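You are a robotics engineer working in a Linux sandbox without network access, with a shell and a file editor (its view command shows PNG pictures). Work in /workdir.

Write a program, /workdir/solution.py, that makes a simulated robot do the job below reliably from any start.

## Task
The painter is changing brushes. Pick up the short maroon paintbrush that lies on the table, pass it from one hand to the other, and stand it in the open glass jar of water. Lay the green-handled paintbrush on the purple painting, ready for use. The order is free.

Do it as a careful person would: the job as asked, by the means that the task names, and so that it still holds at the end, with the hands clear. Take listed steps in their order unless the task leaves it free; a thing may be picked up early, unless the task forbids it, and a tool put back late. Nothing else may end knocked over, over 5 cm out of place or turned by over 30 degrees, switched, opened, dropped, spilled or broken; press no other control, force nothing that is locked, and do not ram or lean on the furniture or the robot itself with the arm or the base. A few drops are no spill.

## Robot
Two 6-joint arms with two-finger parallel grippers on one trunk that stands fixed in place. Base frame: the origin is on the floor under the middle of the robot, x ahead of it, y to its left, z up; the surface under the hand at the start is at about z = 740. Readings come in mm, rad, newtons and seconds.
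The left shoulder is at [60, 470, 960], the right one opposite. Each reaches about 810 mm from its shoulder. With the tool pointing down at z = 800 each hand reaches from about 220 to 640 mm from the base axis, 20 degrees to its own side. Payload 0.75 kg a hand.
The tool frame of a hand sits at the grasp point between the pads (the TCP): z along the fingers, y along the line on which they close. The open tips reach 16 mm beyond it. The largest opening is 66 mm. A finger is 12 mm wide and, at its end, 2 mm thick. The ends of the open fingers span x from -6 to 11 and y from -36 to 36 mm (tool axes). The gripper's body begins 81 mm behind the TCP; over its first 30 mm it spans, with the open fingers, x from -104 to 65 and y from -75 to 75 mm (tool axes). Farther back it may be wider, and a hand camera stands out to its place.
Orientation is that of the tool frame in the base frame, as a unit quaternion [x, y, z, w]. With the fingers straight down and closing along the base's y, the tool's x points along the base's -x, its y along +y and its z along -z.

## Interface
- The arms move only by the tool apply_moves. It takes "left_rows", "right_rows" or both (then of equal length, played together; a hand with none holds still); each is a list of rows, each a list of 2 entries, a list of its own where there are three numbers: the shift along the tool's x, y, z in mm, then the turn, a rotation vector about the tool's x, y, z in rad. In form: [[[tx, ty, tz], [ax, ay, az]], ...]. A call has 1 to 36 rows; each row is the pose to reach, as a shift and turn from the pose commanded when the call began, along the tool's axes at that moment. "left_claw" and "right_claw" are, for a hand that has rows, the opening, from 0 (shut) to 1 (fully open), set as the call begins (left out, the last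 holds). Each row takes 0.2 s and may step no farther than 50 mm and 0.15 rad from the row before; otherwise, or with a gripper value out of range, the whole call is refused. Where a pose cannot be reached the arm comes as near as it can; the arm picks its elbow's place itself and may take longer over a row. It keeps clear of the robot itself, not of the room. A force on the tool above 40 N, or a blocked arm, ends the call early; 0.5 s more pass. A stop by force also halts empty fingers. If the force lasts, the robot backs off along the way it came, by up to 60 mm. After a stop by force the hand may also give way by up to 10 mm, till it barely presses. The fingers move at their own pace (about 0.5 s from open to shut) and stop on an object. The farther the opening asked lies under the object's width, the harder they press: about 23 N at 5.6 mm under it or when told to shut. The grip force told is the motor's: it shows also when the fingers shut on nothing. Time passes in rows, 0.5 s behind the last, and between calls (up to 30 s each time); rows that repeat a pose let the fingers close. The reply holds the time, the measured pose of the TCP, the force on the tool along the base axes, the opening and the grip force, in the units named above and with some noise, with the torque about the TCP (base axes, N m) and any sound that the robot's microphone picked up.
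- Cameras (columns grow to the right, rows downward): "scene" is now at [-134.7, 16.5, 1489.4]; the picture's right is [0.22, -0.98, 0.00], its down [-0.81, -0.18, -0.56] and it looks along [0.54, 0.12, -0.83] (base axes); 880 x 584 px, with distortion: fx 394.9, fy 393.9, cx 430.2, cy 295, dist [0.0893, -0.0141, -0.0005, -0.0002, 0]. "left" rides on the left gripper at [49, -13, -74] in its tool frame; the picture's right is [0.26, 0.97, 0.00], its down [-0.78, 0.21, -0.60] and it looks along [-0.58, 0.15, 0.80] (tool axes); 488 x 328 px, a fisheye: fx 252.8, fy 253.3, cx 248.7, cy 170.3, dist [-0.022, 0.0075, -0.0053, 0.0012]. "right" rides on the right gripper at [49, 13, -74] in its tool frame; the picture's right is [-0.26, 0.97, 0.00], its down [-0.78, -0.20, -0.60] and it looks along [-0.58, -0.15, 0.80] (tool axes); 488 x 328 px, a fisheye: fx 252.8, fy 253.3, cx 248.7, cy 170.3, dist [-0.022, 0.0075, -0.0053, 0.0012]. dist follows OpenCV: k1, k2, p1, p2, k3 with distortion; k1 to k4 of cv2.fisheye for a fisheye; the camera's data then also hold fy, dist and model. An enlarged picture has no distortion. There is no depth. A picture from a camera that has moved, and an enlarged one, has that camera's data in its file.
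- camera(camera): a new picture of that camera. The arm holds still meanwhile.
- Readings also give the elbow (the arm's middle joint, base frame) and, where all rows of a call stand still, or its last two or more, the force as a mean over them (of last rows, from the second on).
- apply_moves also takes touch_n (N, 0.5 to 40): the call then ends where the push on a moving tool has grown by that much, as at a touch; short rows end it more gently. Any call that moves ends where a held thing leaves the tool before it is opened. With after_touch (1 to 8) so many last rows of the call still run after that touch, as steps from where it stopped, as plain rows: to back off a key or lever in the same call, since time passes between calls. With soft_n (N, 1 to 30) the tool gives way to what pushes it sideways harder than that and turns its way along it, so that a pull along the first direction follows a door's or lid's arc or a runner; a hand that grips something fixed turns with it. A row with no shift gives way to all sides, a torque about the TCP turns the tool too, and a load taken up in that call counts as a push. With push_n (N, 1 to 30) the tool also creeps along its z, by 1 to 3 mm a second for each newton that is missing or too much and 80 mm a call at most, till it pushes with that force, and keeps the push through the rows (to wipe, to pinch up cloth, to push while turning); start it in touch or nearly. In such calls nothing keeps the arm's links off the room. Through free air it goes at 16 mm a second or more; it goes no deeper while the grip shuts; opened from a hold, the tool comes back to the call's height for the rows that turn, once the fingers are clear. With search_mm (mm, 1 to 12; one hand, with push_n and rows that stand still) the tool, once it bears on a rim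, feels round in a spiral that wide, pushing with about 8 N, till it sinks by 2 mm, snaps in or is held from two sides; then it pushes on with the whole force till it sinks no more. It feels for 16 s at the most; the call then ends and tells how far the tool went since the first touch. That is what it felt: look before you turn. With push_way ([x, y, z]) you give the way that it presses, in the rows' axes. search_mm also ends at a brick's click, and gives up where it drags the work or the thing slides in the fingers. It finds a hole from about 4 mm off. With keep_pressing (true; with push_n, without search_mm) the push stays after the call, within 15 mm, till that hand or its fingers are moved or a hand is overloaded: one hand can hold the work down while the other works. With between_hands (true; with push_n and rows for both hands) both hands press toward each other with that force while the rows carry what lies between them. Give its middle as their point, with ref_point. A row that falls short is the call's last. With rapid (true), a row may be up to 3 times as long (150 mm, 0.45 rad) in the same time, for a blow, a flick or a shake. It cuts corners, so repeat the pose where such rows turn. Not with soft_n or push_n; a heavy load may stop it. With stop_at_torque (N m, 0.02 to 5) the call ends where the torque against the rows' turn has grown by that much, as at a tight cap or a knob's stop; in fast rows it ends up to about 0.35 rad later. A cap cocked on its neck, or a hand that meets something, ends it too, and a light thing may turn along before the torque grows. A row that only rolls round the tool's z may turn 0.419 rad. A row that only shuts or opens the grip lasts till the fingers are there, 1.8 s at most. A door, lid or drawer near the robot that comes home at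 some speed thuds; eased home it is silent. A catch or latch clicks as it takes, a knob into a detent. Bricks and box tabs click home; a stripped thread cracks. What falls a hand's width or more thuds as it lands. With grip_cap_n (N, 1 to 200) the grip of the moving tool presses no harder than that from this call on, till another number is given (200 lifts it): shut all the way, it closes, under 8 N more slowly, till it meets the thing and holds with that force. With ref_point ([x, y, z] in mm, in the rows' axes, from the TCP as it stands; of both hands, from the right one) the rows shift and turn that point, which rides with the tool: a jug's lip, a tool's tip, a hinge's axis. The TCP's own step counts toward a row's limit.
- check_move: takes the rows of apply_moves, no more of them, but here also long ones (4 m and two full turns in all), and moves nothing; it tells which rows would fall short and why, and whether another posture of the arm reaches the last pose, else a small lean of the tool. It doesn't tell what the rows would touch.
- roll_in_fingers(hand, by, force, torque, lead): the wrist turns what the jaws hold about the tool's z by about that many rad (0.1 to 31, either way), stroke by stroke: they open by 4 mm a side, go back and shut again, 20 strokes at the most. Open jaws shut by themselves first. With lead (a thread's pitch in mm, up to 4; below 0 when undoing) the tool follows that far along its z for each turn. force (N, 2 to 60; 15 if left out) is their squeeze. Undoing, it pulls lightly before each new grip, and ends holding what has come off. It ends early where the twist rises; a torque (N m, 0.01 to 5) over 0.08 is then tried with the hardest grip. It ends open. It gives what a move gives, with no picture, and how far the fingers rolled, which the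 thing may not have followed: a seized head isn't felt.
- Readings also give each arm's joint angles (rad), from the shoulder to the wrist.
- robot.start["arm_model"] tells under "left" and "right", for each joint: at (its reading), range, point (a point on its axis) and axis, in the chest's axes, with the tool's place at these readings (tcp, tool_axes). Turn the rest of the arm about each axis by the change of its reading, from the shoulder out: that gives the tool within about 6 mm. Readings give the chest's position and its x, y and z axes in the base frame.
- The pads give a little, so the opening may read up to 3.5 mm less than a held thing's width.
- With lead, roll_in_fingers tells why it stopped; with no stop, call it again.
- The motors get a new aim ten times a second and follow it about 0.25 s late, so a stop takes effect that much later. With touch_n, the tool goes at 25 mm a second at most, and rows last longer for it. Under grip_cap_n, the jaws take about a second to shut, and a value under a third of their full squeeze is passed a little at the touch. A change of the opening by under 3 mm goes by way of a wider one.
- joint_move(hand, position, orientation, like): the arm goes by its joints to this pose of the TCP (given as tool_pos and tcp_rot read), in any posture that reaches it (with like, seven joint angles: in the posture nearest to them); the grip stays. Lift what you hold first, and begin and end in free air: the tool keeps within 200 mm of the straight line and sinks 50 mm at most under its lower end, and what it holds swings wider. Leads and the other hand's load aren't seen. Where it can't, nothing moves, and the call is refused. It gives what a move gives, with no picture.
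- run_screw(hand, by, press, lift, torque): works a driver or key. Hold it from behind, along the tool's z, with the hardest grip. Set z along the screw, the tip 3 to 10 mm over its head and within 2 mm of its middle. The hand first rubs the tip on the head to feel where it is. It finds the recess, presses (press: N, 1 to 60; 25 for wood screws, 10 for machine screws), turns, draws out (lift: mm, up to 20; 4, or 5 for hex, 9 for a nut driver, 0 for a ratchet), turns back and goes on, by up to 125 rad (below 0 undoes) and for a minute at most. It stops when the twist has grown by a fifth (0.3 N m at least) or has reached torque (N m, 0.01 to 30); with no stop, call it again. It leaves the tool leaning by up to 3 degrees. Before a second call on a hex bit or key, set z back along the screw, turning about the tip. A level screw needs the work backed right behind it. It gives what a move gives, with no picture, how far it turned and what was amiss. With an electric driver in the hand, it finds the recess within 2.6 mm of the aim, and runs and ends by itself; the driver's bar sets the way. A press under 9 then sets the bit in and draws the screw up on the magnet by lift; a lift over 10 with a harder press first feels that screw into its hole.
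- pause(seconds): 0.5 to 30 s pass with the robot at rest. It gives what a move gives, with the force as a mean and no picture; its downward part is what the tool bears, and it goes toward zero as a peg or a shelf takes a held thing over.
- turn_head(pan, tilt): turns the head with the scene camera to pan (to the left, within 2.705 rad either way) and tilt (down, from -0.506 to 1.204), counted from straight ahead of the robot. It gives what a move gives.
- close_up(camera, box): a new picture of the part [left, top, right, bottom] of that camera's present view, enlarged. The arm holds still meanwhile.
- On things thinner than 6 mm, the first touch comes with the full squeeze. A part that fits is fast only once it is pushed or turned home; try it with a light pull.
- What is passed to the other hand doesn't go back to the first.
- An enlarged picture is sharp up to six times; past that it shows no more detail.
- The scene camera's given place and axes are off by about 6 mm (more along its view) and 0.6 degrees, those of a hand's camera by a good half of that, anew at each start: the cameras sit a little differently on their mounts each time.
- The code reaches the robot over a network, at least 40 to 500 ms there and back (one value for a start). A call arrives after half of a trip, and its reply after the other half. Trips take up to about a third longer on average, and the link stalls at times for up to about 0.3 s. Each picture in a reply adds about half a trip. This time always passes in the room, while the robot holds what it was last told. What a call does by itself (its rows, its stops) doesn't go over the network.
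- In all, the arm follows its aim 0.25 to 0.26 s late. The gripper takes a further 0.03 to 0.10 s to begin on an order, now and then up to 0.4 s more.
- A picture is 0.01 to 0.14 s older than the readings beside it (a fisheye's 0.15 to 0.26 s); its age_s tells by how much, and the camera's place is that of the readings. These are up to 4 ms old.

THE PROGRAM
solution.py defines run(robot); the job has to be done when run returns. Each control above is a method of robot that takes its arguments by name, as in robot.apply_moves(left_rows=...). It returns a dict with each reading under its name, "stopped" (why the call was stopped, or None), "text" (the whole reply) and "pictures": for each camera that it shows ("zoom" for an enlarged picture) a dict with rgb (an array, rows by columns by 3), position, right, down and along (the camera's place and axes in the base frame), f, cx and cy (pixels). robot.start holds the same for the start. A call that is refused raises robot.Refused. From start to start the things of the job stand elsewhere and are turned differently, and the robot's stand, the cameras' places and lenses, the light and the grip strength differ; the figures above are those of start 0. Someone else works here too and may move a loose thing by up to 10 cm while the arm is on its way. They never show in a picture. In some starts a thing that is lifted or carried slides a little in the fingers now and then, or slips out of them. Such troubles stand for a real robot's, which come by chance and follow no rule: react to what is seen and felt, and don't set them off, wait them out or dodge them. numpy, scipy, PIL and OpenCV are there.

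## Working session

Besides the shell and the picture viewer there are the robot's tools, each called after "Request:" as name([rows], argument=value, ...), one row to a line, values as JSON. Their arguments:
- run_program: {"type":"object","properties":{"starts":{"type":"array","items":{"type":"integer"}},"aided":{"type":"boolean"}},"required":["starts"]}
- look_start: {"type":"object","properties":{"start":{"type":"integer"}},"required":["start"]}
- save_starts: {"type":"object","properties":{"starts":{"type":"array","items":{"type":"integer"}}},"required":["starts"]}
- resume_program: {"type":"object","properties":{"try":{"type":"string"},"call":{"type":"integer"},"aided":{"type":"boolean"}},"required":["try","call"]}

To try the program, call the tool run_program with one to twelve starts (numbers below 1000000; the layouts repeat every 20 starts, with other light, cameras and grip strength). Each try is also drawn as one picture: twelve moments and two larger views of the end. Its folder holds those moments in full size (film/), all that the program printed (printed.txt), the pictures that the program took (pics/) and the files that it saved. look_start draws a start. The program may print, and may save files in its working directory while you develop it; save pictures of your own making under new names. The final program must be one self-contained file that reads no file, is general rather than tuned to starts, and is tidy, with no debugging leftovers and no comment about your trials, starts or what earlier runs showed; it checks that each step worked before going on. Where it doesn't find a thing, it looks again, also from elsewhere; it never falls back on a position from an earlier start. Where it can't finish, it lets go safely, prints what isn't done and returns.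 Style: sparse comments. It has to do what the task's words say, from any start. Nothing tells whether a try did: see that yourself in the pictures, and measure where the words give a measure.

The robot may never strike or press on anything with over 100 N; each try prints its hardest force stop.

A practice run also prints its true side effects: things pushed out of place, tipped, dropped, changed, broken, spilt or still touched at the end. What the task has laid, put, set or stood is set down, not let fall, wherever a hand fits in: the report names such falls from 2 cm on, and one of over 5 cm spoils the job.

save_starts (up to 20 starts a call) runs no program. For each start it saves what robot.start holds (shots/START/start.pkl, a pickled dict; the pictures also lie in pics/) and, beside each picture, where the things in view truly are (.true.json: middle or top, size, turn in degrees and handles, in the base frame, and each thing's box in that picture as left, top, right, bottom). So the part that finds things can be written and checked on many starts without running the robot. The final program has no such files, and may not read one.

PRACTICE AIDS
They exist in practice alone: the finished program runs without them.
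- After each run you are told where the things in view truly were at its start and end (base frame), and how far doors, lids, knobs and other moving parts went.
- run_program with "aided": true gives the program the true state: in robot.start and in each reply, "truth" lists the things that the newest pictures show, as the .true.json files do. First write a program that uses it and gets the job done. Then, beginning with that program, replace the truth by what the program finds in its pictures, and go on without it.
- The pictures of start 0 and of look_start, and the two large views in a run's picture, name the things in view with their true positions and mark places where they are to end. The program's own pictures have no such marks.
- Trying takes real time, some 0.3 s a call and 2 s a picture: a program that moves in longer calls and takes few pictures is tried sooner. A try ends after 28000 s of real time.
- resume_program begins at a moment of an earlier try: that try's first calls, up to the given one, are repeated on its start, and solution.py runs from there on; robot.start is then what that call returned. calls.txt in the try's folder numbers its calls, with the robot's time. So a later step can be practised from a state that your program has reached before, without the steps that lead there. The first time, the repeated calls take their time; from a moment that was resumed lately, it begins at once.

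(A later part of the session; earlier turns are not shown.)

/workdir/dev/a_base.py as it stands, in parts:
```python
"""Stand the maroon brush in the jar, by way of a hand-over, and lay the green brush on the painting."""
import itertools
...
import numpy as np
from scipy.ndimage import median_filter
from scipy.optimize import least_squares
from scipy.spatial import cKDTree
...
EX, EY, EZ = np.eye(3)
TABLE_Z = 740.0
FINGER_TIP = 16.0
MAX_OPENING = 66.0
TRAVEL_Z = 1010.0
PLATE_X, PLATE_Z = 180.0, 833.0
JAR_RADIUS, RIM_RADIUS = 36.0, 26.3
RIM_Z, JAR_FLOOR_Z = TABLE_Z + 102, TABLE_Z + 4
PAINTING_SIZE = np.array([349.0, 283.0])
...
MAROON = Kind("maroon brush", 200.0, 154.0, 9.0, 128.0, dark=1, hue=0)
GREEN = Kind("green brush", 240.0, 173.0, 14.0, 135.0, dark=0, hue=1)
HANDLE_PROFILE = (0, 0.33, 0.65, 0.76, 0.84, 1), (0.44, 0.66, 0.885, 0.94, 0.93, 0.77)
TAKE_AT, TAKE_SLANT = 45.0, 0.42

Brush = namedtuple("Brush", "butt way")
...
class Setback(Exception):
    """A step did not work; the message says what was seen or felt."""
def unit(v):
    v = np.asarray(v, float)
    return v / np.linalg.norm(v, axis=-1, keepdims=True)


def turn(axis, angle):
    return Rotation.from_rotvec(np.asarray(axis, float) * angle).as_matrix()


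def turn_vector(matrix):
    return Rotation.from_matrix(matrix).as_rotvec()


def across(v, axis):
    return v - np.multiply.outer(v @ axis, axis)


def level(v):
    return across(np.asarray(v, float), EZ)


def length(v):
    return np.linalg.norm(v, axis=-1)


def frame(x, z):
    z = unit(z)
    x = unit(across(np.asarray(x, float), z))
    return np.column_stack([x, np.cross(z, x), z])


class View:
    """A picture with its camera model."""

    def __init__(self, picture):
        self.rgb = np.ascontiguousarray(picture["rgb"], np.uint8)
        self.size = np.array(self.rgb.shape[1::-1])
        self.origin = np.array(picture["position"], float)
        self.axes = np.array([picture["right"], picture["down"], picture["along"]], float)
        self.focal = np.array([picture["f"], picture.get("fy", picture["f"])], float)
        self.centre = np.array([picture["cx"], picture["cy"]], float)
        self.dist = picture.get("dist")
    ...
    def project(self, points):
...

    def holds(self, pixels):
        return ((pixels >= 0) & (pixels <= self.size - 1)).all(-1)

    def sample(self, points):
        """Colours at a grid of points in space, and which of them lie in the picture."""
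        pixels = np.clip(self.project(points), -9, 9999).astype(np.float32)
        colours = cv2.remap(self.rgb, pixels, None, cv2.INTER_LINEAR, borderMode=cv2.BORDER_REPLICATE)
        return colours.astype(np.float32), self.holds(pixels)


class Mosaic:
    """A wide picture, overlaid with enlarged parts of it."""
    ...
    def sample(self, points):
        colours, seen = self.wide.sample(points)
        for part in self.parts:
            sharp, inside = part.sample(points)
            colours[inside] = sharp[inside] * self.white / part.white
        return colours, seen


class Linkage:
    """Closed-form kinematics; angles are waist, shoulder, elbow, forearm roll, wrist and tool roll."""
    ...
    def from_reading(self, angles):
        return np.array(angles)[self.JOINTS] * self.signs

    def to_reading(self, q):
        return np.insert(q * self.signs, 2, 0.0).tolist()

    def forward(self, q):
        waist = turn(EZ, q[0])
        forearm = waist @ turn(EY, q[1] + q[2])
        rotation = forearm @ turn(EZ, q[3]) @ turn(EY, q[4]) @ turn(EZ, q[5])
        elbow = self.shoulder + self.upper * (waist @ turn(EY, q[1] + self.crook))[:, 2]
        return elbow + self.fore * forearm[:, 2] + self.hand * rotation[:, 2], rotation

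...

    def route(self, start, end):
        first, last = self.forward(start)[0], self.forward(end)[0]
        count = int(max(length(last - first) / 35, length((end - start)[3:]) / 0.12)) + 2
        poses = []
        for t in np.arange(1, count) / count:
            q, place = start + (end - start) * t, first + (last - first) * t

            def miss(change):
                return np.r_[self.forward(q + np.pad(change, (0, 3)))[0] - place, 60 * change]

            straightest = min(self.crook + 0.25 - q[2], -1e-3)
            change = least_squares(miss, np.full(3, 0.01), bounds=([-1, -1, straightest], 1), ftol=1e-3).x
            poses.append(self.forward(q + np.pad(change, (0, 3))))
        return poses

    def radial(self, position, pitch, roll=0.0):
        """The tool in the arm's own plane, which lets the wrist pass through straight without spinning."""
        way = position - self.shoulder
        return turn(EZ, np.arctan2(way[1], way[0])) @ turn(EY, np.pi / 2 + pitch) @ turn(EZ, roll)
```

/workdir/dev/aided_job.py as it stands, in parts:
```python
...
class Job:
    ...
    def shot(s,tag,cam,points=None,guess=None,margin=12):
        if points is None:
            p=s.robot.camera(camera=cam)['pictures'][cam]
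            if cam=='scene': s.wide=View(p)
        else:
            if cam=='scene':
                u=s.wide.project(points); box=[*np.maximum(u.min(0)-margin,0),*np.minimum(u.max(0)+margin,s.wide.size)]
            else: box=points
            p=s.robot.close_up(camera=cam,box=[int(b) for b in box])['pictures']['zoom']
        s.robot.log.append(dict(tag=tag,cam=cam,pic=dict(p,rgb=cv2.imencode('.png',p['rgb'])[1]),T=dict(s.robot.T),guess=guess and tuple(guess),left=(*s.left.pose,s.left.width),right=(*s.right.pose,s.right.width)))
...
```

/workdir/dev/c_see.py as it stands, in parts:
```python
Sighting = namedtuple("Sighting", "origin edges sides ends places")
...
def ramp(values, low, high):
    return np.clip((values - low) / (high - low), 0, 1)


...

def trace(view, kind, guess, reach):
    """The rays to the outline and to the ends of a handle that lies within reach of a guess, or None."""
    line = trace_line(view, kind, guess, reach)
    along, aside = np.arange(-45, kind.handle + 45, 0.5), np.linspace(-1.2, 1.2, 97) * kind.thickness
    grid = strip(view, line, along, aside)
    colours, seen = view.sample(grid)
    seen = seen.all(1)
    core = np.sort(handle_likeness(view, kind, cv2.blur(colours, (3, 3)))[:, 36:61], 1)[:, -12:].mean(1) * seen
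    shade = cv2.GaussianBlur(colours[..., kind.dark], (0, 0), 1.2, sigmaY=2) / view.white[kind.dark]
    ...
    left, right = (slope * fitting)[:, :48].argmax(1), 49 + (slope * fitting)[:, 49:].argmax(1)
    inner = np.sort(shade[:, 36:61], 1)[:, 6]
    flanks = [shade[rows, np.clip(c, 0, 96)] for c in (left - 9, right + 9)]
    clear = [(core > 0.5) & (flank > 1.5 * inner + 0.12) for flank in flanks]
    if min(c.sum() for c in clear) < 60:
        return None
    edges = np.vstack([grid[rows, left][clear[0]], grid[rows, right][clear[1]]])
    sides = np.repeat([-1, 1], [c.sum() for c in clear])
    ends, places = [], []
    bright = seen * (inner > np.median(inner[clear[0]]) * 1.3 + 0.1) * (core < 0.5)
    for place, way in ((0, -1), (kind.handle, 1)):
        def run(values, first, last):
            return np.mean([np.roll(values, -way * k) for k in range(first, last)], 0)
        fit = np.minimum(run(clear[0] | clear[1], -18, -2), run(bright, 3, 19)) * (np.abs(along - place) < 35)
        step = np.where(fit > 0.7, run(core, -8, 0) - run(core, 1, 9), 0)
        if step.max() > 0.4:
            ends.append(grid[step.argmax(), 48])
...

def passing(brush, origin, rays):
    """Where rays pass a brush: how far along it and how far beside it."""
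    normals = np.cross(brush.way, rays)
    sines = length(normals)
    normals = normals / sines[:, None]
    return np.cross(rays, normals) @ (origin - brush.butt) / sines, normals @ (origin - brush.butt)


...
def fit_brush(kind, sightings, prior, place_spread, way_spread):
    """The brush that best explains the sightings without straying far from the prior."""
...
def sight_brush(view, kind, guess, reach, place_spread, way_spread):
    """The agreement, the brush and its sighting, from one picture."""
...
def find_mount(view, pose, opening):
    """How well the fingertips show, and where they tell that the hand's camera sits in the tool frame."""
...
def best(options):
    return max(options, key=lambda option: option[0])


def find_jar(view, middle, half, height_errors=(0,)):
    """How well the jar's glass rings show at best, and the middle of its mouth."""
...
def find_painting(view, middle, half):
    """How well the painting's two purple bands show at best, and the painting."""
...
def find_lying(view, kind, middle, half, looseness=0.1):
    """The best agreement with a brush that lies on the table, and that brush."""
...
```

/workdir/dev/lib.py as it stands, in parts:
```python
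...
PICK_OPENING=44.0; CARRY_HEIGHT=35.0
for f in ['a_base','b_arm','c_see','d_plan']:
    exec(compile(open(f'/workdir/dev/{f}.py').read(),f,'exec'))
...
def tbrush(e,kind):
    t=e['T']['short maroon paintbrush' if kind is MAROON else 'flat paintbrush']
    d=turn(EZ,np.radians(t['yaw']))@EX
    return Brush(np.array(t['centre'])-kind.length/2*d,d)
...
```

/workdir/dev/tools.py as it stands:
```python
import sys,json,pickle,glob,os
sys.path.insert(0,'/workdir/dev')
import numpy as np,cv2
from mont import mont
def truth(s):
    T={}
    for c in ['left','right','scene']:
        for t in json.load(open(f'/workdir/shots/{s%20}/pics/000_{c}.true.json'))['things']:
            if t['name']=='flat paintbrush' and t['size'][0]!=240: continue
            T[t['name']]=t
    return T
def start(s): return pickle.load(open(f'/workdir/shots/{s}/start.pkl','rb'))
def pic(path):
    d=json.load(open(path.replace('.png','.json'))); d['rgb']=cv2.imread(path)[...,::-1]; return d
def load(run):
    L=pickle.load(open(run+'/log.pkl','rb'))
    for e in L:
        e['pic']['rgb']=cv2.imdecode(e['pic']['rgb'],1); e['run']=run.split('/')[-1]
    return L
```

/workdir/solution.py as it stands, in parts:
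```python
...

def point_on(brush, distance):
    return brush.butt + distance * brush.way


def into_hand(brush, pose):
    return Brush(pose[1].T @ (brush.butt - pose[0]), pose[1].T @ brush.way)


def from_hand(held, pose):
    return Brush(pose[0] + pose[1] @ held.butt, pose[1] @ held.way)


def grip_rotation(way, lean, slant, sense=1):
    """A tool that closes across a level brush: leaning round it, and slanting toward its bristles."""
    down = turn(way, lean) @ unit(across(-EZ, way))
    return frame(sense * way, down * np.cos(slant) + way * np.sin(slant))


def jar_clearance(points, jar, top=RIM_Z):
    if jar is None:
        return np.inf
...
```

View /tmp/m.png

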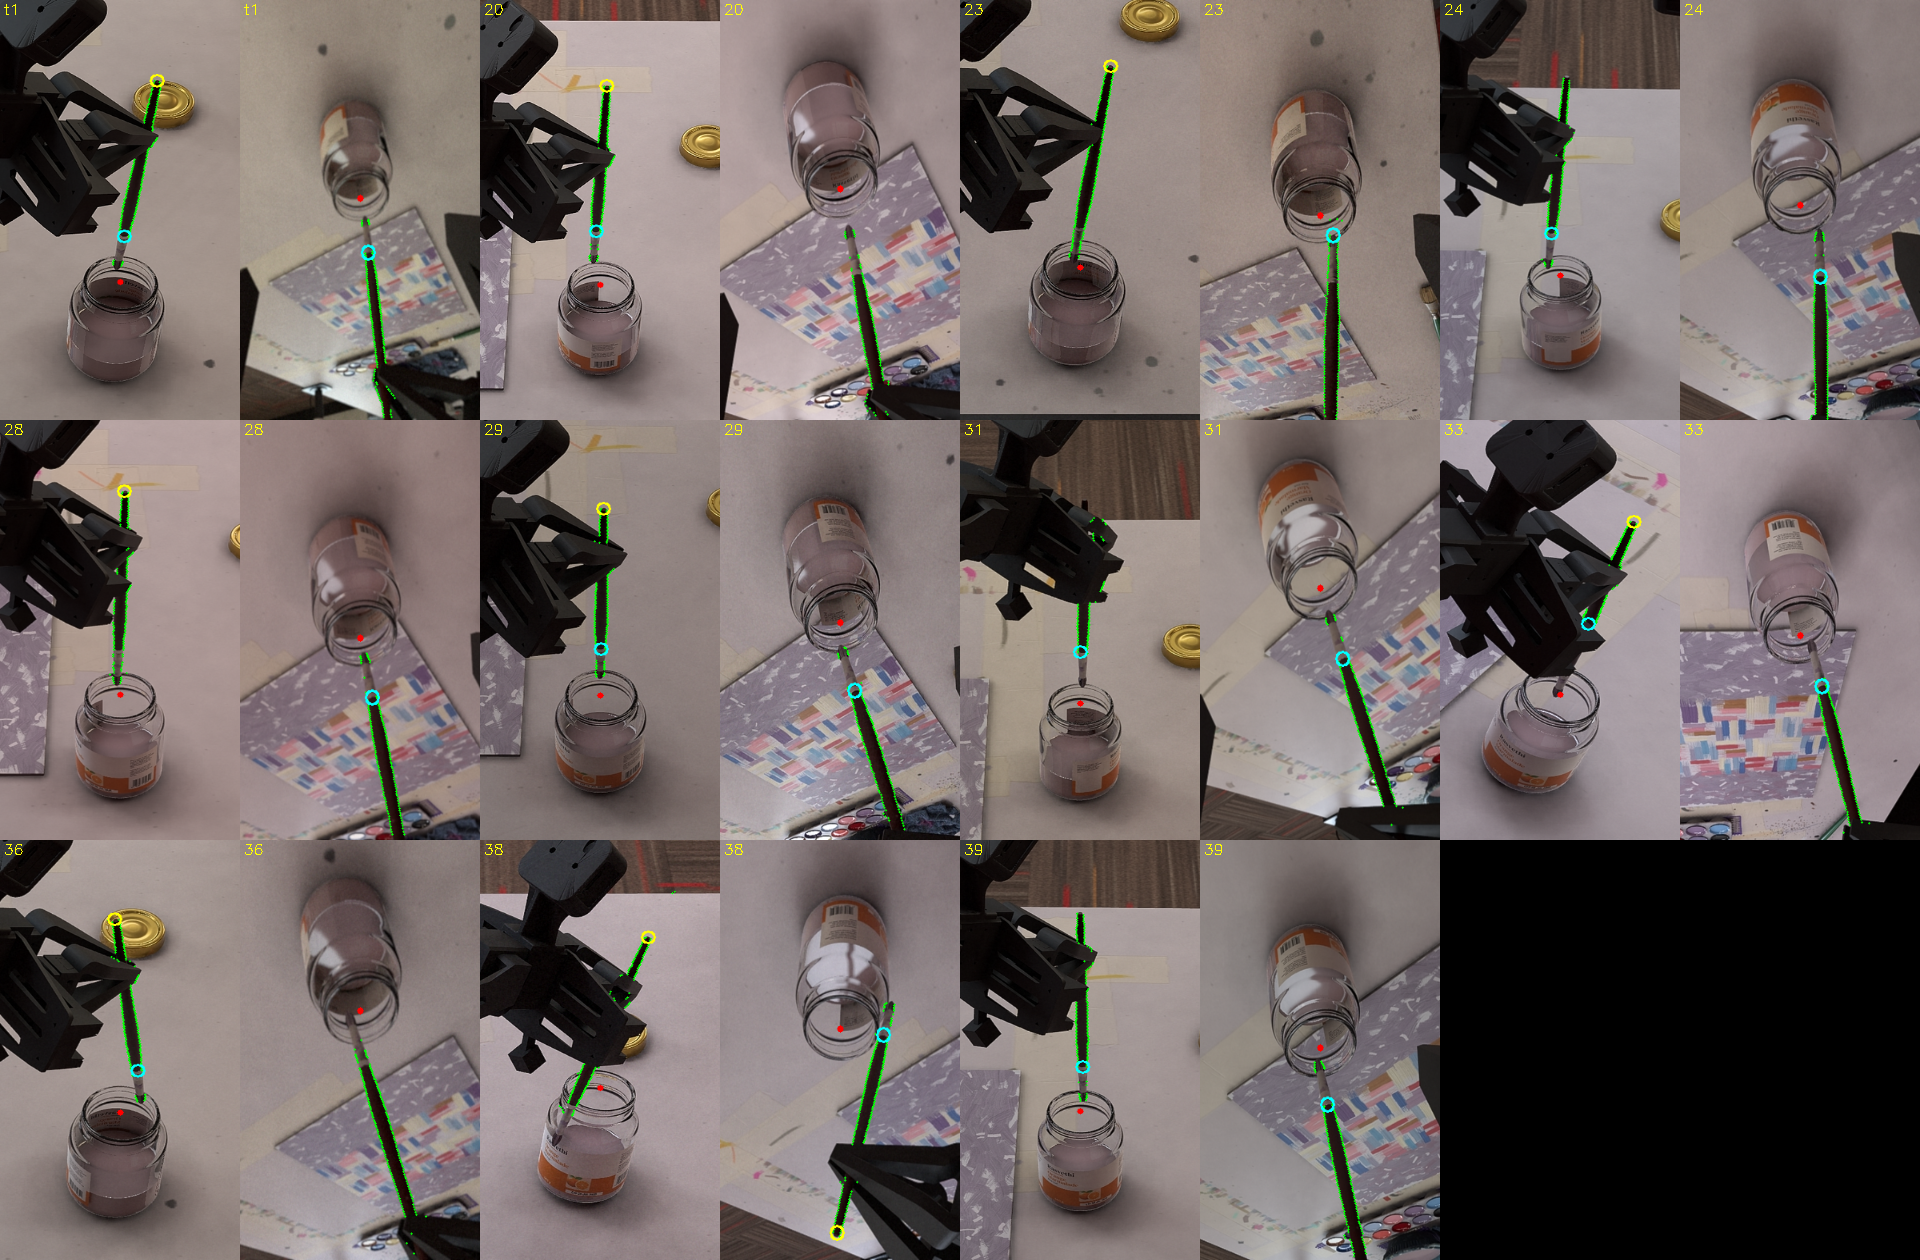

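```bash
cd /workdir; python3 - <<'E'
s=open('dev/a_base.py').read()
s=s.replace("from scipy.ndimage import median_filter\n","")
s=s.replace("TAKE_AT, TAKE_SLANT = 45.0, 0.42\n","TAKE_AT, TAKE_DEPTH, TAKE_SLANT, TAKE_OPENING = 52.0, 4.0, 0.42, 50.0\nCARRY_HEIGHT = 35.0\nPATIENCE = 7\n")
s=s.replace('''

class View:''','''

def point_on(brush, distance):
    return brush.butt + np.multiply.outer(distance, brush.way)


def into_hand(brush, pose):
    return Brush(pose[1].T @ (brush.butt - pose[0]), pose[1].T @ brush.way)


def from_hand(held, pose):
    return Brush(pose[0] + pose[1] @ held.butt, pose[1] @ held.way)


def box_points(xs, ys, zs, spacing=13):
    ticks = [np.linspace(a, b, int(np.ceil(abs(b - a) / spacing)) + 1) for a, b in (xs, ys, zs)]
    return np.array(list(itertools.product(*ticks)))


class View:''')
s=s.replace('''    def holds(self, pixels):
        return ((pixels >= 0) & (pixels <= self.size - 1)).all(-1)
''','''    def box(self, points, margin):
        pixels = self.project(points)
        first = np.clip(pixels.min(0) - margin, 0, self.size - 40)
        return [int(edge) for edge in (*first, *np.clip(pixels.max(0) + margin, first + 40, self.size))]
''').replace("self.holds(pixels)","((pixels >= 0) & (pixels <= self.size - 1)).all(-1)")
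a=s.index("    def route("); b=s.index("    def radial(")
s=s[:a]+'''    def shifted(self, q, place):
        """The posture with the same wrist angles that brings the tool nearest to a place."""
        def miss(change):
            return np.r_[self.forward(q + np.pad(change, (0, 3)))[0] - place, 60 * change]

        straightest = min(self.crook + 0.25 - q[2], -1e-3)
        return q + np.pad(least_squares(miss, np.full(3, 0.01), bounds=([-1, -1, straightest], 1), ftol=1e-3).x, (0, 3))

    def route(self, start, end):
        first, last = self.forward(start)[0], self.forward(end)[0]
        count = int(max(length(last - first) / 35, length((end - start)[3:]) / 0.12)) + 2
        return [self.forward(self.shifted(start + (end - start) * t, first + (last - first) * t))
                for t in np.arange(1, count) / count]

'''+s[b:]
open('dev/a_base.py','w').write(s)
s=open('dev/c_see.py').read()
a=s.index("    ends, places = [], []"); b=s.index("def passing")
s=s[:a]+'''    bright = seen & (inner > 1.3 * np.median(inner[clear[0]]) + 0.08)
    ends = {}
    for place, way, beyond in ((0, -1, bright & (inner > 0.75 * np.minimum(*flanks))), (kind.handle, 1, bright)):
        sharpness = ending((clear[0] | clear[1]) & ~beyond, beyond, way) * (np.abs(along - place) < 32)
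        if sharpness.any():
            ends[place] = unit(grid[sharpness.argmax(), 48] - view.origin)
    return Sighting(view.origin, unit(edges[::3] - view.origin), sides[::3],
                    np.reshape(list(ends.values()), (-1, 3)), np.array(list(ends)))


'''+s[b:]
s=s.replace('''def trace(view''','''def ending(handle, beyond, way):
    """For each row of a strip, how sharply a run of handle gives way to what lies beyond it."""
    def run(values, first, last):
        return np.mean([np.roll(values, -way * k) for k in range(first, last)], 0)

    return (np.minimum(run(handle, -20, -4), run(beyond, 3, 19)) > 0.7) * (1 + run(beyond, 1, 9) - run(beyond, -8, 0))


def trace(view''')
open('dev/c_see.py','w').write(s)
E
cat > dev/b_arm.py <<'E'


def hand_points(opening):
    """Points all over the gripper and wrist, in the tool frame."""
    parts = [box_points((-22, 22), (-75, 75), (-104, -77)), box_points((38, 64), (-24, 24), (-94, -72)),
             box_points((-112, -60), (-22, 22), (-134, -86), 26), box_points((-36, 36), (-34, 34), (-230, -110), 36)]
    for z, side in itertools.product(range(16, -76, -13), (-1, 1)):
        wide, thick = np.interp(z, [-55, 16], [27, 6]), np.interp(z, [-45, 16], [26, 2])
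        parts.append(box_points((-wide, wide), (side * opening / 2, side * (opening / 2 + thick)), (z, z), 27))
    return np.vstack(parts)


def blend(start, end, step=25.0, angle=0.1):
    """Poses along the straight way from one pose to another, without the first."""
    (p, r), (q, s) = start, end
    twist = turn_vector(r.T @ s)
    count = int(np.ceil(max(length(q - p) / step, length(twist) / angle, 1)))
    return [(p + (q - p) * t, r @ turn(twist, t)) for t in np.arange(1, count + 1) / count]


class Arm:
    """One arm: the pose last commanded (aim), the readings last taken, its camera and the brush it holds."""

    def __init__(self, robot, side):
        self.robot, self.side = robot, side
        self.linkage = Linkage(robot.start["arm_model"][side], robot.start["chest position"])
        self.outward = np.sign(self.linkage.shoulder[1])
        self.read(robot.start)
        self.aim, self.parked = self.pose, False
        self.kind = self.held = None
        self.lens = View(robot.start["pictures"][side])
        self.lens_trust, self.lens.origin = find_mount(self.lens, self.pose, self.width)
        self.lens.axes = self.lens.axes @ self.rotation

    def read(self, reply):
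        self.position = np.array(reply[self.side + "_tool_pos"], float)
        self.rotation = Rotation.from_quat(reply[self.side + "_tcp_rot"]).as_matrix()
        self.pose = self.position, self.rotation
        self.width = reply[self.side + "_grip_width"]
        self.force = np.array(reply[self.side + "_force"], float)
        self.angles = self.linkage.from_reading(reply[self.side + "_joint angles"])

    def look(self, points=None, margin=20):
        """A picture from the hand's camera, enlarged round some points if they are given."""
        if points is None:
            view = View(self.robot.camera(camera=self.side)["pictures"][self.side])
            if self.width > MAX_OPENING - 2:
                self.lens_trust, self.lens.origin = best([find_mount(view, self.pose, self.width),
                                                          (self.lens_trust, self.lens.origin)])
        else:
            box = self.lens.box((points - self.position) @ self.rotation, margin)
            view = View(self.robot.close_up(camera=self.side, box=box)["pictures"]["zoom"])
        view.origin = self.position + self.rotation @ self.lens.origin
        return view

    def check_hold(self):
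        """Make sure of the brush in the fingers, and follow it if it has slid."""
        expected = from_hand(self.held, self.pose)
        score, brush, _ = sight_brush(self.look(), self.kind, expected, 8, 5, 0.06)
        if self.width < 2 and score < 0.2:
            name, self.kind, self.held = self.kind.name, None, None
            raise Setback(f"the {name} is not in the {self.side} hand")
        if score > 0.3 and length(point_on(brush, [0, 200]) - point_on(expected, [0, 200])).max() > 15:
            self.held = into_hand(brush, self.pose)

    def play(self, poses, opening=None):
        self.parked = False
        for first in range(0, len(poses), 36):
            batch = poses[first:first + 36]
            p, r = self.aim
            order = {self.side + "_rows": [[(r.T @ (q - p)).tolist(), turn_vector(r.T @ s).tolist()] for q, s in batch]}
            if opening is not None:
                order[self.side + "_claw"] = float(np.clip(opening / MAX_OPENING, 0, 1))
            reply = self.robot.apply_moves(**order)
            self.read(reply)
            self.aim = batch[-1]
            if reply["stopped"] or "out of reach" in reply["text"]:
                self.aim = self.pose
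                raise Setback(f"the {self.side} arm was stopped: {reply['stopped'] or 'out of reach'}")

    def rest(self):
        for _ in range(6):
            before = self.position
            self.read(self.robot.pause(seconds=0.5))
            if length(self.position - before) < 1.2:
                break
        if length(self.position - self.aim[0]) > 60:
            self.aim = self.pose
            raise Setback(f"the {self.side} arm did not get where it was sent")

    def glide(self, position, rotation, step=25.0, opening=None):
        pose = self.within_reach(position, rotation, 3), rotation
        self.play(blend(self.aim, pose, step) + [pose], opening)
        self.rest()

    def steer(self, position, rotation, tolerance=3.0, step=15.0):
        """Move so that the readings, which trail the aim, come to this pose."""
        for _ in range(3):
            self.glide(position + self.aim[0] - self.position, rotation, step)
            if length(self.position - position) < tolerance:
                break

    def swing(self, position, rotation, opening=None):
        """Go straight to a pose while the wrist joints turn evenly, which keeps them within their limits."""
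        position = self.within_reach(position, rotation)
        postures = self.linkage.postures(position, rotation)
        if not postures:
            raise Setback(f"the {self.side} arm has no posture for {np.round(position)}")
        self.follow(self.linkage.route(self.angles, postures[0]) + [(position, rotation)], opening)

    def follow(self, stations, opening=None):
        poses = [self.aim]
        for pose in stations + stations[-1:]:
            poses += blend(poses[-1], pose, 45, 0.145)
        self.play(poses, opening)
        self.rest()

    def climb(self, pose, angles, height):
        """Poses straight up to a height, with their joint angles; the tool turns only where the wrist needs it."""
        (p, r), path = pose, []
        for z in np.linspace(p[2], height, int(np.ceil(max(height - p[2], 0) / 20)) + 1)[1:]:
            place = self.within_reach(level(p) + z * EZ, r, 5)
            near = [q for q in self.linkage.postures(place, r) if np.abs(q - angles).max() < 0.5]
            angles = near[0] if near else self.linkage.shifted(angles, place)
            place, r = self.linkage.forward(angles)
            path.append(((place, r), angles))
        return path

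    def rise(self, height):
        path = self.climb(self.aim, self.angles, height)
        if path:
            self.follow([pose for pose, _ in path])

    def travel(self, position, rotation, height=TRAVEL_Z, opening=None):
        """Go up, across and down to a pose."""
        end = self.within_reach(position, rotation, 5), rotation
        postures = self.linkage.postures(*end)
        if not postures:
            raise Setback(f"the {self.side} arm has no posture for {np.round(position)}")
        self.rise(height)
        down = [(end, postures[0]), *self.climb(end, postures[0], height)][::-1]
        self.follow(self.linkage.route(self.angles, down[0][1]) + [pose for pose, _ in down], opening)

    def set_fingers(self, opening):
        self.play([self.aim] * 3, opening)

    def let_go(self, opening, retreat):
        self.set_fingers(self.width + 10)
        self.kind = self.held = None
        self.set_fingers(opening)
        self.glide(self.aim[0] + retreat, self.aim[1], 10)

    def within_reach(self, position, rotation, slack=12.0):
        """The place drawn back toward the shoulder as far as the arm needs."""
        back = unit(level(self.linkage.shoulder - position + rotation[:, 2] * self.linkage.hand))
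        for distance in range(0, 400, 2):
            if self.linkage.slack(position + distance * back, rotation) >= slack:
                break
        return position + distance * back

    def can_follow(self, poses):
        """Whether the joints can run on through these poses without a limit or a jump."""
        angles = self.angles
        for pose in poses:
            postures = [q for q in self.linkage.postures(*pose) if np.abs(q - angles).max() < 0.7]
            if not postures:
                return False
            angles = postures[0]
        return True

    def has_play(self, position, rotation):
        """Whether the hand can back away from this pose with its wrist well bent and far from its limits."""
        near, far = (self.linkage.postures(position - back * rotation[:, 2], rotation, 0.2) for back in (0, 90))
        return bool(near and far and min(abs(near[0][4]), abs(far[0][4])) > 0.35 and abs(near[0][3]) < 2.2
                    and np.abs(near[0] - far[0]).max() < 0.9)

    def park(self):
        if not self.parked:
            self.rise(TRAVEL_Z)
            position, rotation = self.linkage.shoulder + [240, 0, 130], frame(-EX, -EZ)
            self.swing(position, rotation, MAX_OPENING)
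            # An absolute move, so that the aim is known exactly again.
            like = self.linkage.to_reading(self.linkage.postures(position, rotation)[0])
            with suppress(self.robot.Refused):
                self.read(self.robot.joint_move(hand=self.side, position=position.tolist(), like=like,
                                                orientation=Rotation.from_matrix(rotation).as_quat().tolist()))
            self.parked = True

    def feel_down(self, depth, step=3.0):
        """Go down in small steps till the hand no longer follows, then ease off; tells whether it touched."""
        heights = [self.position[2]]
        moving = False
        for _ in range(int(depth / step)):
            p, r = self.aim
            self.play([(p - step * EZ, r)] * 2)
            heights.append(self.position[2])
            stalled = len(heights) > 2 and heights[-3] - heights[-1] < 0.6 * step
            if self.force[2] > 16 or (stalled and moving):
                self.play([(p + 1.5 * step * EZ, r)] * 2)
                return True
            moving = moving or heights[-2] - heights[-1] > 0.6 * step
        return False
E
cat > dev/d_plan.py <<'E'


class Surroundings:
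    """What the planners keep clear of: the robot's own stand, the jar, and what a picture shows on the table."""

    def __init__(self, view, jar, jar_top):
        self.view, self.jar, self.jar_top = view, jar, jar_top

    def room(self, points):
        plate = np.maximum(points[:, 0] - PLATE_X, points[:, 2] - PLATE_Z)
        turret = np.hypot(points[:, 0] - 60, np.abs(points[:, 1]) - 470) - 85
        if self.jar is None:
            return np.min([plate, turret])
        girth = np.interp(points[:, 2], [RIM_Z, RIM_Z + 1], [JAR_RADIUS, JAR_RADIUS + 0.5 * (self.jar_top - RIM_Z)])
        jar = np.maximum(length(level(points - self.jar)) - girth, points[:, 2] - self.jar_top) - 10
        return np.min([plate, turret, jar])

    def clutter(self, points):
        """The share of these places that is not plain, light table."""
        colours, seen = self.view.sample(points[None])
        return np.mean(ramp((colours / self.view.white).min(-1) * seen, 0.55, 0.35))


def cheapest_first(options):
    return sorted(options, key=lambda option: option[0])


def placed(points, pose):
    return points @ pose[1].T + pose[0]


def grip_rotation(way, lean, slant, sense=1):
    """A tool that closes across a level brush: leaning round it, and slanting toward its bristles."""
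    down = turn(way, lean) @ unit(across(-EZ, way))
    return frame(sense * way, down * np.cos(slant) + way * np.sin(slant))


def holding_pose(held, brush, lean):
    """The pose that holds a brush in a given level place, leaning round it."""
    rotation = grip_rotation(brush.way, lean, 0) @ frame(held.way, across(EZ, held.way)).T
    return brush.butt - rotation @ held.butt, rotation


def following(pose, before, after):
    """The pose that is to a brush as it was before the brush shifted."""
    rotation = turn(np.cross(before.way, after.way), 1)
    return after.butt + rotation @ (pose[0] - before.butt), rotation @ pose[1]


def plan_grasps(arm, kind, brush, around, for_standing=False):
    """Poses for lifting a lying brush, the best first, each with its cost."""
    shape = hand_points(kind.thickness + 18)
    beside = np.outer([-22, -17, -12, 12, 17, 22], np.cross(EZ, brush.way))
    leans, slants = np.radians(range(-32, 33, 8)), np.radians(range(0 if for_standing else -40, 41, 10))
    middle, senses = (70, [1]) if for_standing else (kind.belly, [1, -1])
    options = []
    for shift, sense in itertools.product((0, 12, -14), senses):
        spot = point_on(brush, middle + shift)
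        spot_cost = abs(shift) / 50 + 2 * around.clutter(spot + beside)
        for lean, slant in itertools.product(leans, slants):
            rotation = grip_rotation(unit(level(brush.way)), lean, slant, sense)
            pose = spot - (FINGER_TIP - kind.thickness / 2) * rotation[:, 2], rotation
            slack = arm.linkage.slack(*pose)
            postures = slack > 10 and arm.linkage.postures(*pose, 0.15)
            if not postures or abs(postures[0][3]) > 1.6:
                continue
            points = placed(shape, pose)
            room = around.room(points)
            if room > 4 and points[shape[:, 2] < -70, 2].min() > TABLE_Z + 22:
                options.append((spot_cost + 3 * abs(lean) + 1.5 * abs(slant) + 3 * slant ** 2 + 0.05 * max(28 - room, 0)
                                + 0.03 * max(25 - slack, 0) + 0.08 * abs(postures[0][5])
                                + 2 * max(0.35 - abs(postures[0][4]), 0), pose))
    return cheapest_first(options)


def plan_hover(arm, kind, brush, rotation, height):
    """A pose from which the hand's camera has a lying brush in full view."""
    for turned in (frame(level(rotation[:, 0]), -EZ), rotation, frame(arm.linkage.shoulder - brush.butt, -EZ)):
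        above = level(point_on(brush, kind.handle / 2) + 70 * turned[:, 0] - 150 * turned[:, 2]) + height * EZ
        position = arm.within_reach(np.maximum(above, [PLATE_X + 50, -np.inf, 0]), turned)
        if arm.linkage.postures(position, turned):
            break
    return position, turned


def painting_margin(brush, painting):
    ends = point_on(brush, [0, GREEN.length]) - painting.centre
    return (PAINTING_SIZE / 2 - np.abs(ends @ painting.axes.T)).min()


def plan_layings(arm, middles, cost_of, around):
    """Poses that lay the held brush down with its middle at one of some places, the best first."""
    shape = np.vstack([hand_points(35), point_on(arm.held, np.linspace(0, arm.kind.length, 9))])
    options = []
    for heading, middle in itertools.product(np.radians(range(0, 360, 15)), middles):
        way = turn(EZ, heading) @ EX
        brush = Brush(middle + arm.kind.thickness / 2 * EZ - arm.kind.length / 2 * way, way)
        options.append((cost_of(brush), brush))
    poses = []
    for (cost, brush), lean in itertools.product(options, np.radians([0, 12, -12, 24, -24])):
        if np.isfinite(cost):
            pose = holding_pose(arm.held, brush, lean)
            if arm.linkage.slack(*pose) > 10:
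                poses.append((cost + 2.5 * abs(lean) + 0.2 * length(turn_vector(arm.rotation.T @ pose[1])), pose))
    return (pose for _, pose in cheapest_first(poses)
            if arm.linkage.postures(*pose, 0.15) and around.room(placed(shape, pose)) > 20)


def taking_pose(brush, rotation):
    return point_on(brush, TAKE_AT) - TAKE_DEPTH * rotation[:, 2], rotation


def plan_handover(giver, taker, around, failed):
    """Poses of giver and taker, with both wrists well bent and light table behind the brush in the taker's view."""
    shape = hand_points(TAKE_OPENING)
    side = taker.outward
    options = []
    for x, y, z, heading, lean in itertools.product((420, 480, 540), (-120, -60, 0, 60, 120), (880, 915),
                                                    np.radians(range(-60, 61, 15)), np.radians([0, 15, 30, 45, 60])):
        way = turn(EZ, side * heading) @ EX
        brush = Brush(np.array([x, side * y, z]) - MAROON.belly * way, way)
        taking = taking_pose(brush, grip_rotation(way, -side * lean, TAKE_SLANT))
        if taker.linkage.slack(*taking) < 30:
            continue
        cost = (abs(x - 480) / 300 + abs(y - 40) / 300 + (z - 880) / 100 + abs(heading) / 2 + abs(lean - 0.4) / 2
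                + sum(length(taking[0] - place) < 70 for place in failed))
        for spread in np.radians([90, 105, 120, 135]):
            giving = holding_pose(giver.held, brush, side * (spread - lean))
            if giver.linkage.slack(*giving) > 25:
                options.append((cost + (spread - 1.75) ** 2, brush, giving, taking))
    choice, lowest = None, np.inf
    for cost, brush, giving, taking in cheapest_first(options):
        if cost < lowest and giver.has_play(*giving) and taker.has_play(*taking):
            bodies = [placed(shape, pose) for pose in (giving, taking)]
            gap = cKDTree(bodies[0]).query(bodies[1])[0].min()
            eye = placed(taker.lens.origin, taking)
            rays = np.vstack([point_on(brush, np.arange(-20, 110, 10)) + y * taking[1][:, 1] for y in (-15, 0, 15)]) - eye
            backdrop = eye + rays * (TABLE_Z - eye[2]) / np.minimum(rays[:, 2:], -1)
            room = around.room(np.vstack([*bodies, point_on(brush, np.arange(0, 201, 20))]))
            cost += max(38 - gap, 0) / 8 + 6 * around.clutter(backdrop) + max(60 - room, 0) / 30
            if gap > 18 and room > 30 and cost < lowest:
                choice, lowest = (giving, taking), cost
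    if choice is None:
        raise Setback("the arms have no common place for the hand-over")
    return choice


def dipping_pose(arm, held, jar, height, lean):
    """The pose with the brush's tip at a height and its line through the jar's mouth, leaning toward the arm."""
    tip = level(jar) + height * EZ + (RIM_Z - height) * np.tan(lean) * unit(level(jar - arm.linkage.shoulder))
    roll, pitch = -np.arctan2(held.way[1], held.way[0]), np.arcsin(held.way[2]) - lean
    position = tip
    for _ in range(3):
        position = tip - arm.linkage.radial(position, pitch, roll) @ point_on(held, MAROON.length)
    return position, arm.linkage.radial(position, pitch, roll)


def plan_lean(arm, held, jar):
    """The least lean of the brush with which the arm reaches into the jar, or None."""
    for slack, lean in itertools.product((20, 5), np.radians([0, 5, 10, 14])):
        if all(arm.linkage.slack(*dipping_pose(arm, held, jar, z, lean)) > slack for z in (RIM_Z + 25, JAR_FLOOR_Z)):
            return lean
    return None


def plan_viewpoint(helper, holder, jar, known_views):
    """A pose from which the free hand sees jar and brush crosswise to other views, and a pose to come in from."""
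    shape = hand_points(MAX_OPENING)
    load = np.vstack([shape, point_on(holder.held, np.arange(0, 201, 20)), box_points((0, 0), (0, 0), (-450, -230))])
    busy = cKDTree(np.vstack([placed(load, holder.pose) + lift * EZ for lift in range(-140, 51, 38)]))
    options = []
    for azimuth, pitch, distance in itertools.product(np.radians(range(-20, 161, 10)), (0.9, 1.15, 1.35), (200, 250)):
        way = turn(EZ, -helper.outward * azimuth) @ EX
        rotation = frame(-way, way * np.cos(pitch) - EZ * np.sin(pitch))
        position = jar + 35 * EZ - rotation @ [-0.3 * distance, 0, distance]
        entry = helper.within_reach(position - 70 * way, rotation)
        if helper.linkage.slack(position, rotation) < 12 or entry[0] < PLATE_X:
            continue
        postures = [helper.linkage.postures(place, rotation, 0.15) for place in (position, entry)]
        gap = min(busy.query(placed(shape, (place, rotation)))[0].min() for place in (position, entry))
        if all(postures) and np.abs(postures[0][0] - postures[1][0]).max() < 0.8 and gap > 50:
            sameness = sum(weight * (way @ unit(level(jar - origin))) ** 2 for weight, origin in known_views)
            options.append((sameness + abs(pitch - 1.15) / 2 + (distance - 200) / 400 + max(75 - gap, 0) / 100
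                            + abs(postures[0][0][3]) / 20, position, entry, rotation))
    if not options:
        raise Setback(f"the {helper.side} hand has no view of the jar")
    return cheapest_first(options)[0][1:]
E
cat > dev/e_job.py <<'E'


class Job:
    def __init__(self, robot):
        self.robot = robot
        self.arms = [Arm(robot, "left"), Arm(robot, "right")]
        self.table = self.jar = self.receiver = None
        self.undone = [GREEN, MAROON]
        self.in_work = GREEN
        self.setbacks = {GREEN: 0, MAROON: 0}
        self.set_down = set()
        self.failed_handovers = []

    def other(self, arm):
        return self.arms[arm is self.arms[0]]

    def holder(self):
        return next((arm for arm in self.arms if arm.held), None)

    def surroundings(self):
        return Surroundings(self.table, self.jar, RIM_Z + 100 * (MAROON in self.set_down))

    def close_up(self, points, margin):
        return View(self.robot.close_up(camera="scene", box=self.table.wide.box(points, margin))["pictures"]["zoom"])

    def look_around(self, middle, half):
        return self.close_up(level(middle) + box_points((-half, half), (-half, half), (TABLE_Z, RIM_Z), half), 0)

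    def survey(self):
        """Clear the view, picture the table and see which parts of the job hold."""
        for arm in self.arms:
            arm.park()
        self.robot.turn_head(pan=0.0, tilt=0.92)
        self.table = Mosaic(View(self.robot.camera(camera="scene")["pictures"]["scene"]), [])
        self.table.parts = [self.look_around(TABLE_MIDDLE + y * EY, 310) for y in (-290, 290)]
        score, jar = find_jar(self.table, TABLE_MIDDLE, TABLE_HALF)
        self.jar = jar if score > JAR_SEEN else self.jar
        checks = (GREEN, self.green_lies_on_painting), (MAROON, self.maroon_stands_in_jar)
        self.undone = [kind for kind, check in checks if not (kind in self.set_down and check())]

    def green_lies_on_painting(self):
        score, painting = find_painting(self.table, TABLE_MIDDLE, TABLE_HALF)
        match, brush = find_lying(self.look_around(painting.centre, 190), GREEN, painting.centre, 260)
        return score > PAINTING_SEEN and match > BRUSH_SEEN and painting_margin(brush, painting) > -5

    def maroon_stands_in_jar(self):
        view = self.close_up(self.jar + box_points((-90, 90), (-90, 90), (-40, 120), 180), 0)
        for heading, lean in itertools.product(np.radians(range(0, 360, 45)), (0.2, 0.45)):
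            way = turn(EZ, heading) @ turn(EY, lean) @ -EZ
            score, brush, _ = sight_brush(view, MAROON, Brush(self.jar - 95 * way, way), 25, 12, 0.15)
            if score > BRUSH_SEEN and brush.way[2] < -0.75 and self.off_mouth(brush) < RIM_RADIUS + 8:
                return True
        return False

    def off_mouth(self, brush):
        return length(across(self.jar - brush.butt, brush.way))

    def search(self, name, find, enough):
        """Find a thing in the survey, or else from above with each hand in turn."""
        score, thing = find(self.table, TABLE_MIDDLE, TABLE_HALF)
        if score > enough:
            return thing
        for arm in self.arms:
            for x, y in ((300, 300), (300, 570), (300, 60), (520, 150), (560, 450)):
                middle = np.array([x, arm.outward * y, TRAVEL_Z])
                rotation = arm.linkage.radial(middle, 1.9 if x < 400 else 1.5)
                arm.travel(middle, rotation, opening=MAX_OPENING)
                score, thing = find(arm.look(), middle, 300)
                if score > enough:
                    break
            arm.park()
            if score > enough:
                return thing
        self.setbacks[self.in_work] += 2
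        raise Setback(f"the {name} is nowhere to be seen")

    def jar_has_moved(self):
        score, jar = find_jar(self.look_around(self.jar, 150), self.jar, 170)
        moved = score > JAR_SEEN and length(jar - self.jar) > 8
        self.jar = jar if moved else self.jar
        return moved

    def fetch(self, kind):
        """Pick a brush up with a hand that can go on with it, or else lay it where that becomes possible."""
        self.set_down.discard(kind)
        if self.jar is None:
            self.jar = self.search("jar", find_jar, JAR_SEEN)
        brush = self.search(kind.name, lambda view, *area: find_lying(view, kind, *area), BRUSH_SEEN)
        passed = kind is MAROON and self.receiver is not None
        allowed = [self.receiver] if passed else self.arms
        if kind is GREEN:
            painting = self.search("painting", find_painting, PAINTING_SEEN)
            fit = [arm for arm in allowed if length(level(painting.centre - arm.linkage.shoulder)) < 790]
        else:
            taken = into_hand(Brush(0 * EX, EX), taking_pose(Brush(0 * EX, EX), grip_rotation(EX, 0, TAKE_SLANT)))
            fit = [arm for arm in allowed if passed or plan_lean(self.other(arm), taken, self.jar) is not None]
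        for arms, direct in ((fit, True), (allowed, False)):
            options = [(cost, arm) for arm in arms
                       for cost, _ in plan_grasps(arm, kind, brush, self.surroundings(), passed and direct)[:1]]
            if options:
                arm = cheapest_first(options)[0][1]
                self.pick(arm, kind, brush, passed and direct)
                if direct:
                    return
                self.put_aside(arm, passed)
                raise Setback(f"the {kind.name} lay awkwardly and was laid down anew")
        raise Setback(f"the {kind.name} lies out of reach")

    def pick(self, arm, kind, brush, for_standing):
        brush, grasp = self.hover(arm, kind, brush, for_standing)
        opening = kind.thickness + 18
        for _ in range(3):
            arm.steer(grasp[0] + 24 * EZ, grasp[1])
            score, seen, _ = sight_brush(arm.look(), kind, brush, 20, [15, 15, 5], [0.1, 0.1, 0.04])
            if score < BRUSH_SEEN or length(point_on(seen, kind.belly) - point_on(brush, kind.belly)) > 25:
                raise Setback(f"the {kind.name} is not under the hand")
            brush, grasp = seen, following(grasp, brush, seen)
            if length(level(grasp[0] - arm.position)) < 4 and abs(arm.rotation[:, 1] @ brush.way) < 0.1:
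                break
        arm.glide(arm.aim[0] + level(grasp[0] - arm.position), arm.aim[1], opening=opening)
        if not arm.feel_down(54):
            raise Setback("the fingers did not meet the table")
        # A leaning hand stands on one finger, and has to sink as the fingers close.
        sink = (opening - kind.thickness) / 2 * abs(arm.rotation[2, 1])
        arm.set_fingers(kind.thickness + 6)
        if sink > 1:
            p, r = arm.aim
            arm.play([(p - (sink + press) * EZ, r) for press in (0, 4, 4, 4, 4, 0, 0)])
        arm.set_fingers(0)
        if not 0.45 < arm.width / kind.thickness < 1.15:
            raise Setback(f"the fingers closed to {arm.width} mm, which is not the {kind.name}")
        arm.kind, arm.held = kind, into_hand(brush, grasp)
        arm.steer(arm.position + CARRY_HEIGHT * EZ, arm.aim[1], 10, 10)
        arm.check_hold()

    def hover(self, arm, kind, brush, for_standing):
        """Find the brush from the hand and bring the hand over it; gives the brush and the grasp."""
        around = self.surroundings()
        height = around.jar_top + 65
        for _ in range(3):
            grasps = plan_grasps(arm, kind, brush, around, for_standing)
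            if not grasps:
                break
            arm.travel(*plan_hover(arm, kind, brush, grasps[0][1][1], height), opening=MAX_OPENING)
            self.jar_has_moved()
            view, expected = arm.look(), brush
            score, brush = find_lying(view, kind, point_on(brush, kind.handle / 2), 210, 1)
            if score < BRUSH_SEEN:
                raise Setback(f"the {arm.side} hand does not see the {kind.name}")
            score, jar = find_jar(view, self.jar, 75, (-8, 0, 8))
            around = Surroundings(view, jar if score > JAR_SEEN else self.jar, around.jar_top)
            grasps = plan_grasps(arm, kind, brush, around, for_standing)
            if grasps and length(brush.butt - expected.butt) < 60:
                position, rotation = grasps[0][1]
                self.carry(arm, (arm.within_reach(level(position) + height * EZ, rotation), rotation))
                arm.glide(position + 45 * EZ, rotation, opening=40)
                return brush, (position, rotation)
        raise Setback(f"the {kind.name} has shifted out of the {arm.side} hand's reach")

    def carry(self, arm, pose):
        """Go to a pose the short way if that is free, else over the top."""
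        load = hand_points(arm.width)
        if arm.held:
            load = np.vstack([load, point_on(arm.held, np.linspace(0, arm.kind.length, 9))])
        path, around = blend(arm.aim, pose), self.surroundings()
        rooms = [around.room(placed(load, station)) for station in (arm.aim, *path)]
        if arm.can_follow(path) and min(rooms) > min(rooms[0], rooms[-1], 15) - 5:
            arm.glide(*pose, 20)
        else:
            arm.travel(*pose, around.jar_top + TRAVEL_Z - RIM_Z)

    def lay(self, arm, pose):
        arm.check_hold()
        arm.steer(pose[0] + 16 * EZ, pose[1], 5)
        if not arm.feel_down(45):
            raise Setback(f"the {arm.kind.name} met nothing to lie on")
        arm.let_go(35, 60 * EZ)

    def put_aside(self, arm, for_standing=False):
        """Lay the held brush on a free part of the table, if need be so that this hand can take it for standing."""
        around, kind = self.surroundings(), arm.kind

        def cost_of(brush):
            bed = point_on(brush, np.linspace(-20, kind.length + 20, 12)) + np.array([[[-25]], [[0]], [[25]]]) * np.cross(EZ, brush.way)
            return 12 * around.clutter(bed.reshape(-1, 3)) + length(level(bed[1, 6]) - [380, 0, 0]) / 150

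        middles = box_points((320, 520), (0, arm.outward * 300), (TABLE_Z, TABLE_Z), 60)
        for pose in itertools.islice(plan_layings(arm, middles, cost_of, around), 150):
            if not for_standing or plan_grasps(arm, kind, from_hand(arm.held, pose), around, True):
                arm.travel(pose[0] + CARRY_HEIGHT * EZ, pose[1], TRAVEL_Z + 50)
                return self.lay(arm, pose)
        raise Setback(f"there is no place to lay the {kind.name}")

    def lay_on_painting(self, arm):
        score, painting = find_painting(self.look_around(TABLE_MIDDLE, 420), TABLE_MIDDLE, TABLE_HALF)
        if score < PAINTING_SEEN:
            painting = self.painting

        def cost_of(brush):
            margin = painting_margin(brush, painting)
            aside = length(level(point_on(brush, GREEN.length / 2) - painting.centre))
            return aside / 80 + 0.05 * max(50 - margin, 0) if margin > 15 else np.inf

        offsets = box_points((-120, 120), (-90, 90), (0, 0), 30)[:, :2]
        pose = next(plan_layings(arm, painting.centre + offsets @ painting.axes, cost_of, self.surroundings()), None)
        if pose is None:
            self.put_aside(arm)
            raise Setback(f"the {arm.side} arm does not reach the painting")
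        self.carry(arm, (pose[0] + (CARRY_HEIGHT + 8) * EZ, pose[1]))
        score, now = find_painting(self.look_around(painting.centre, 300), painting.centre, 330)
        if score > PAINTING_SEEN and length(now.centre - painting.centre) > 15:
            self.painting = now
            raise Setback("the painting has shifted")
        self.lay(arm, pose)
        self.set_down.add(GREEN)

    def hand_over(self, giver):
        taker = self.other(giver)
        self.jar_has_moved()
        giving, taking = plan_handover(giver, taker, self.surroundings(), self.failed_handovers)
        self.failed_handovers.append(taking[0])
        giver.travel(*giving)
        giver.check_hold()
        brush = from_hand(giver.held, giver.pose)
        taking = following(taking, from_hand(giver.held, giving), brush)
        taker.travel(taking[0] - 80 * taking[1][:, 2], taking[1], opening=MAX_OPENING)
        view, reach, spread = taker.look(), 45, 15
        for back in (35, 0, 0, 0, 0):
            score, seen, _ = sight_brush(view, MAROON, brush, reach, spread, spread / 150)
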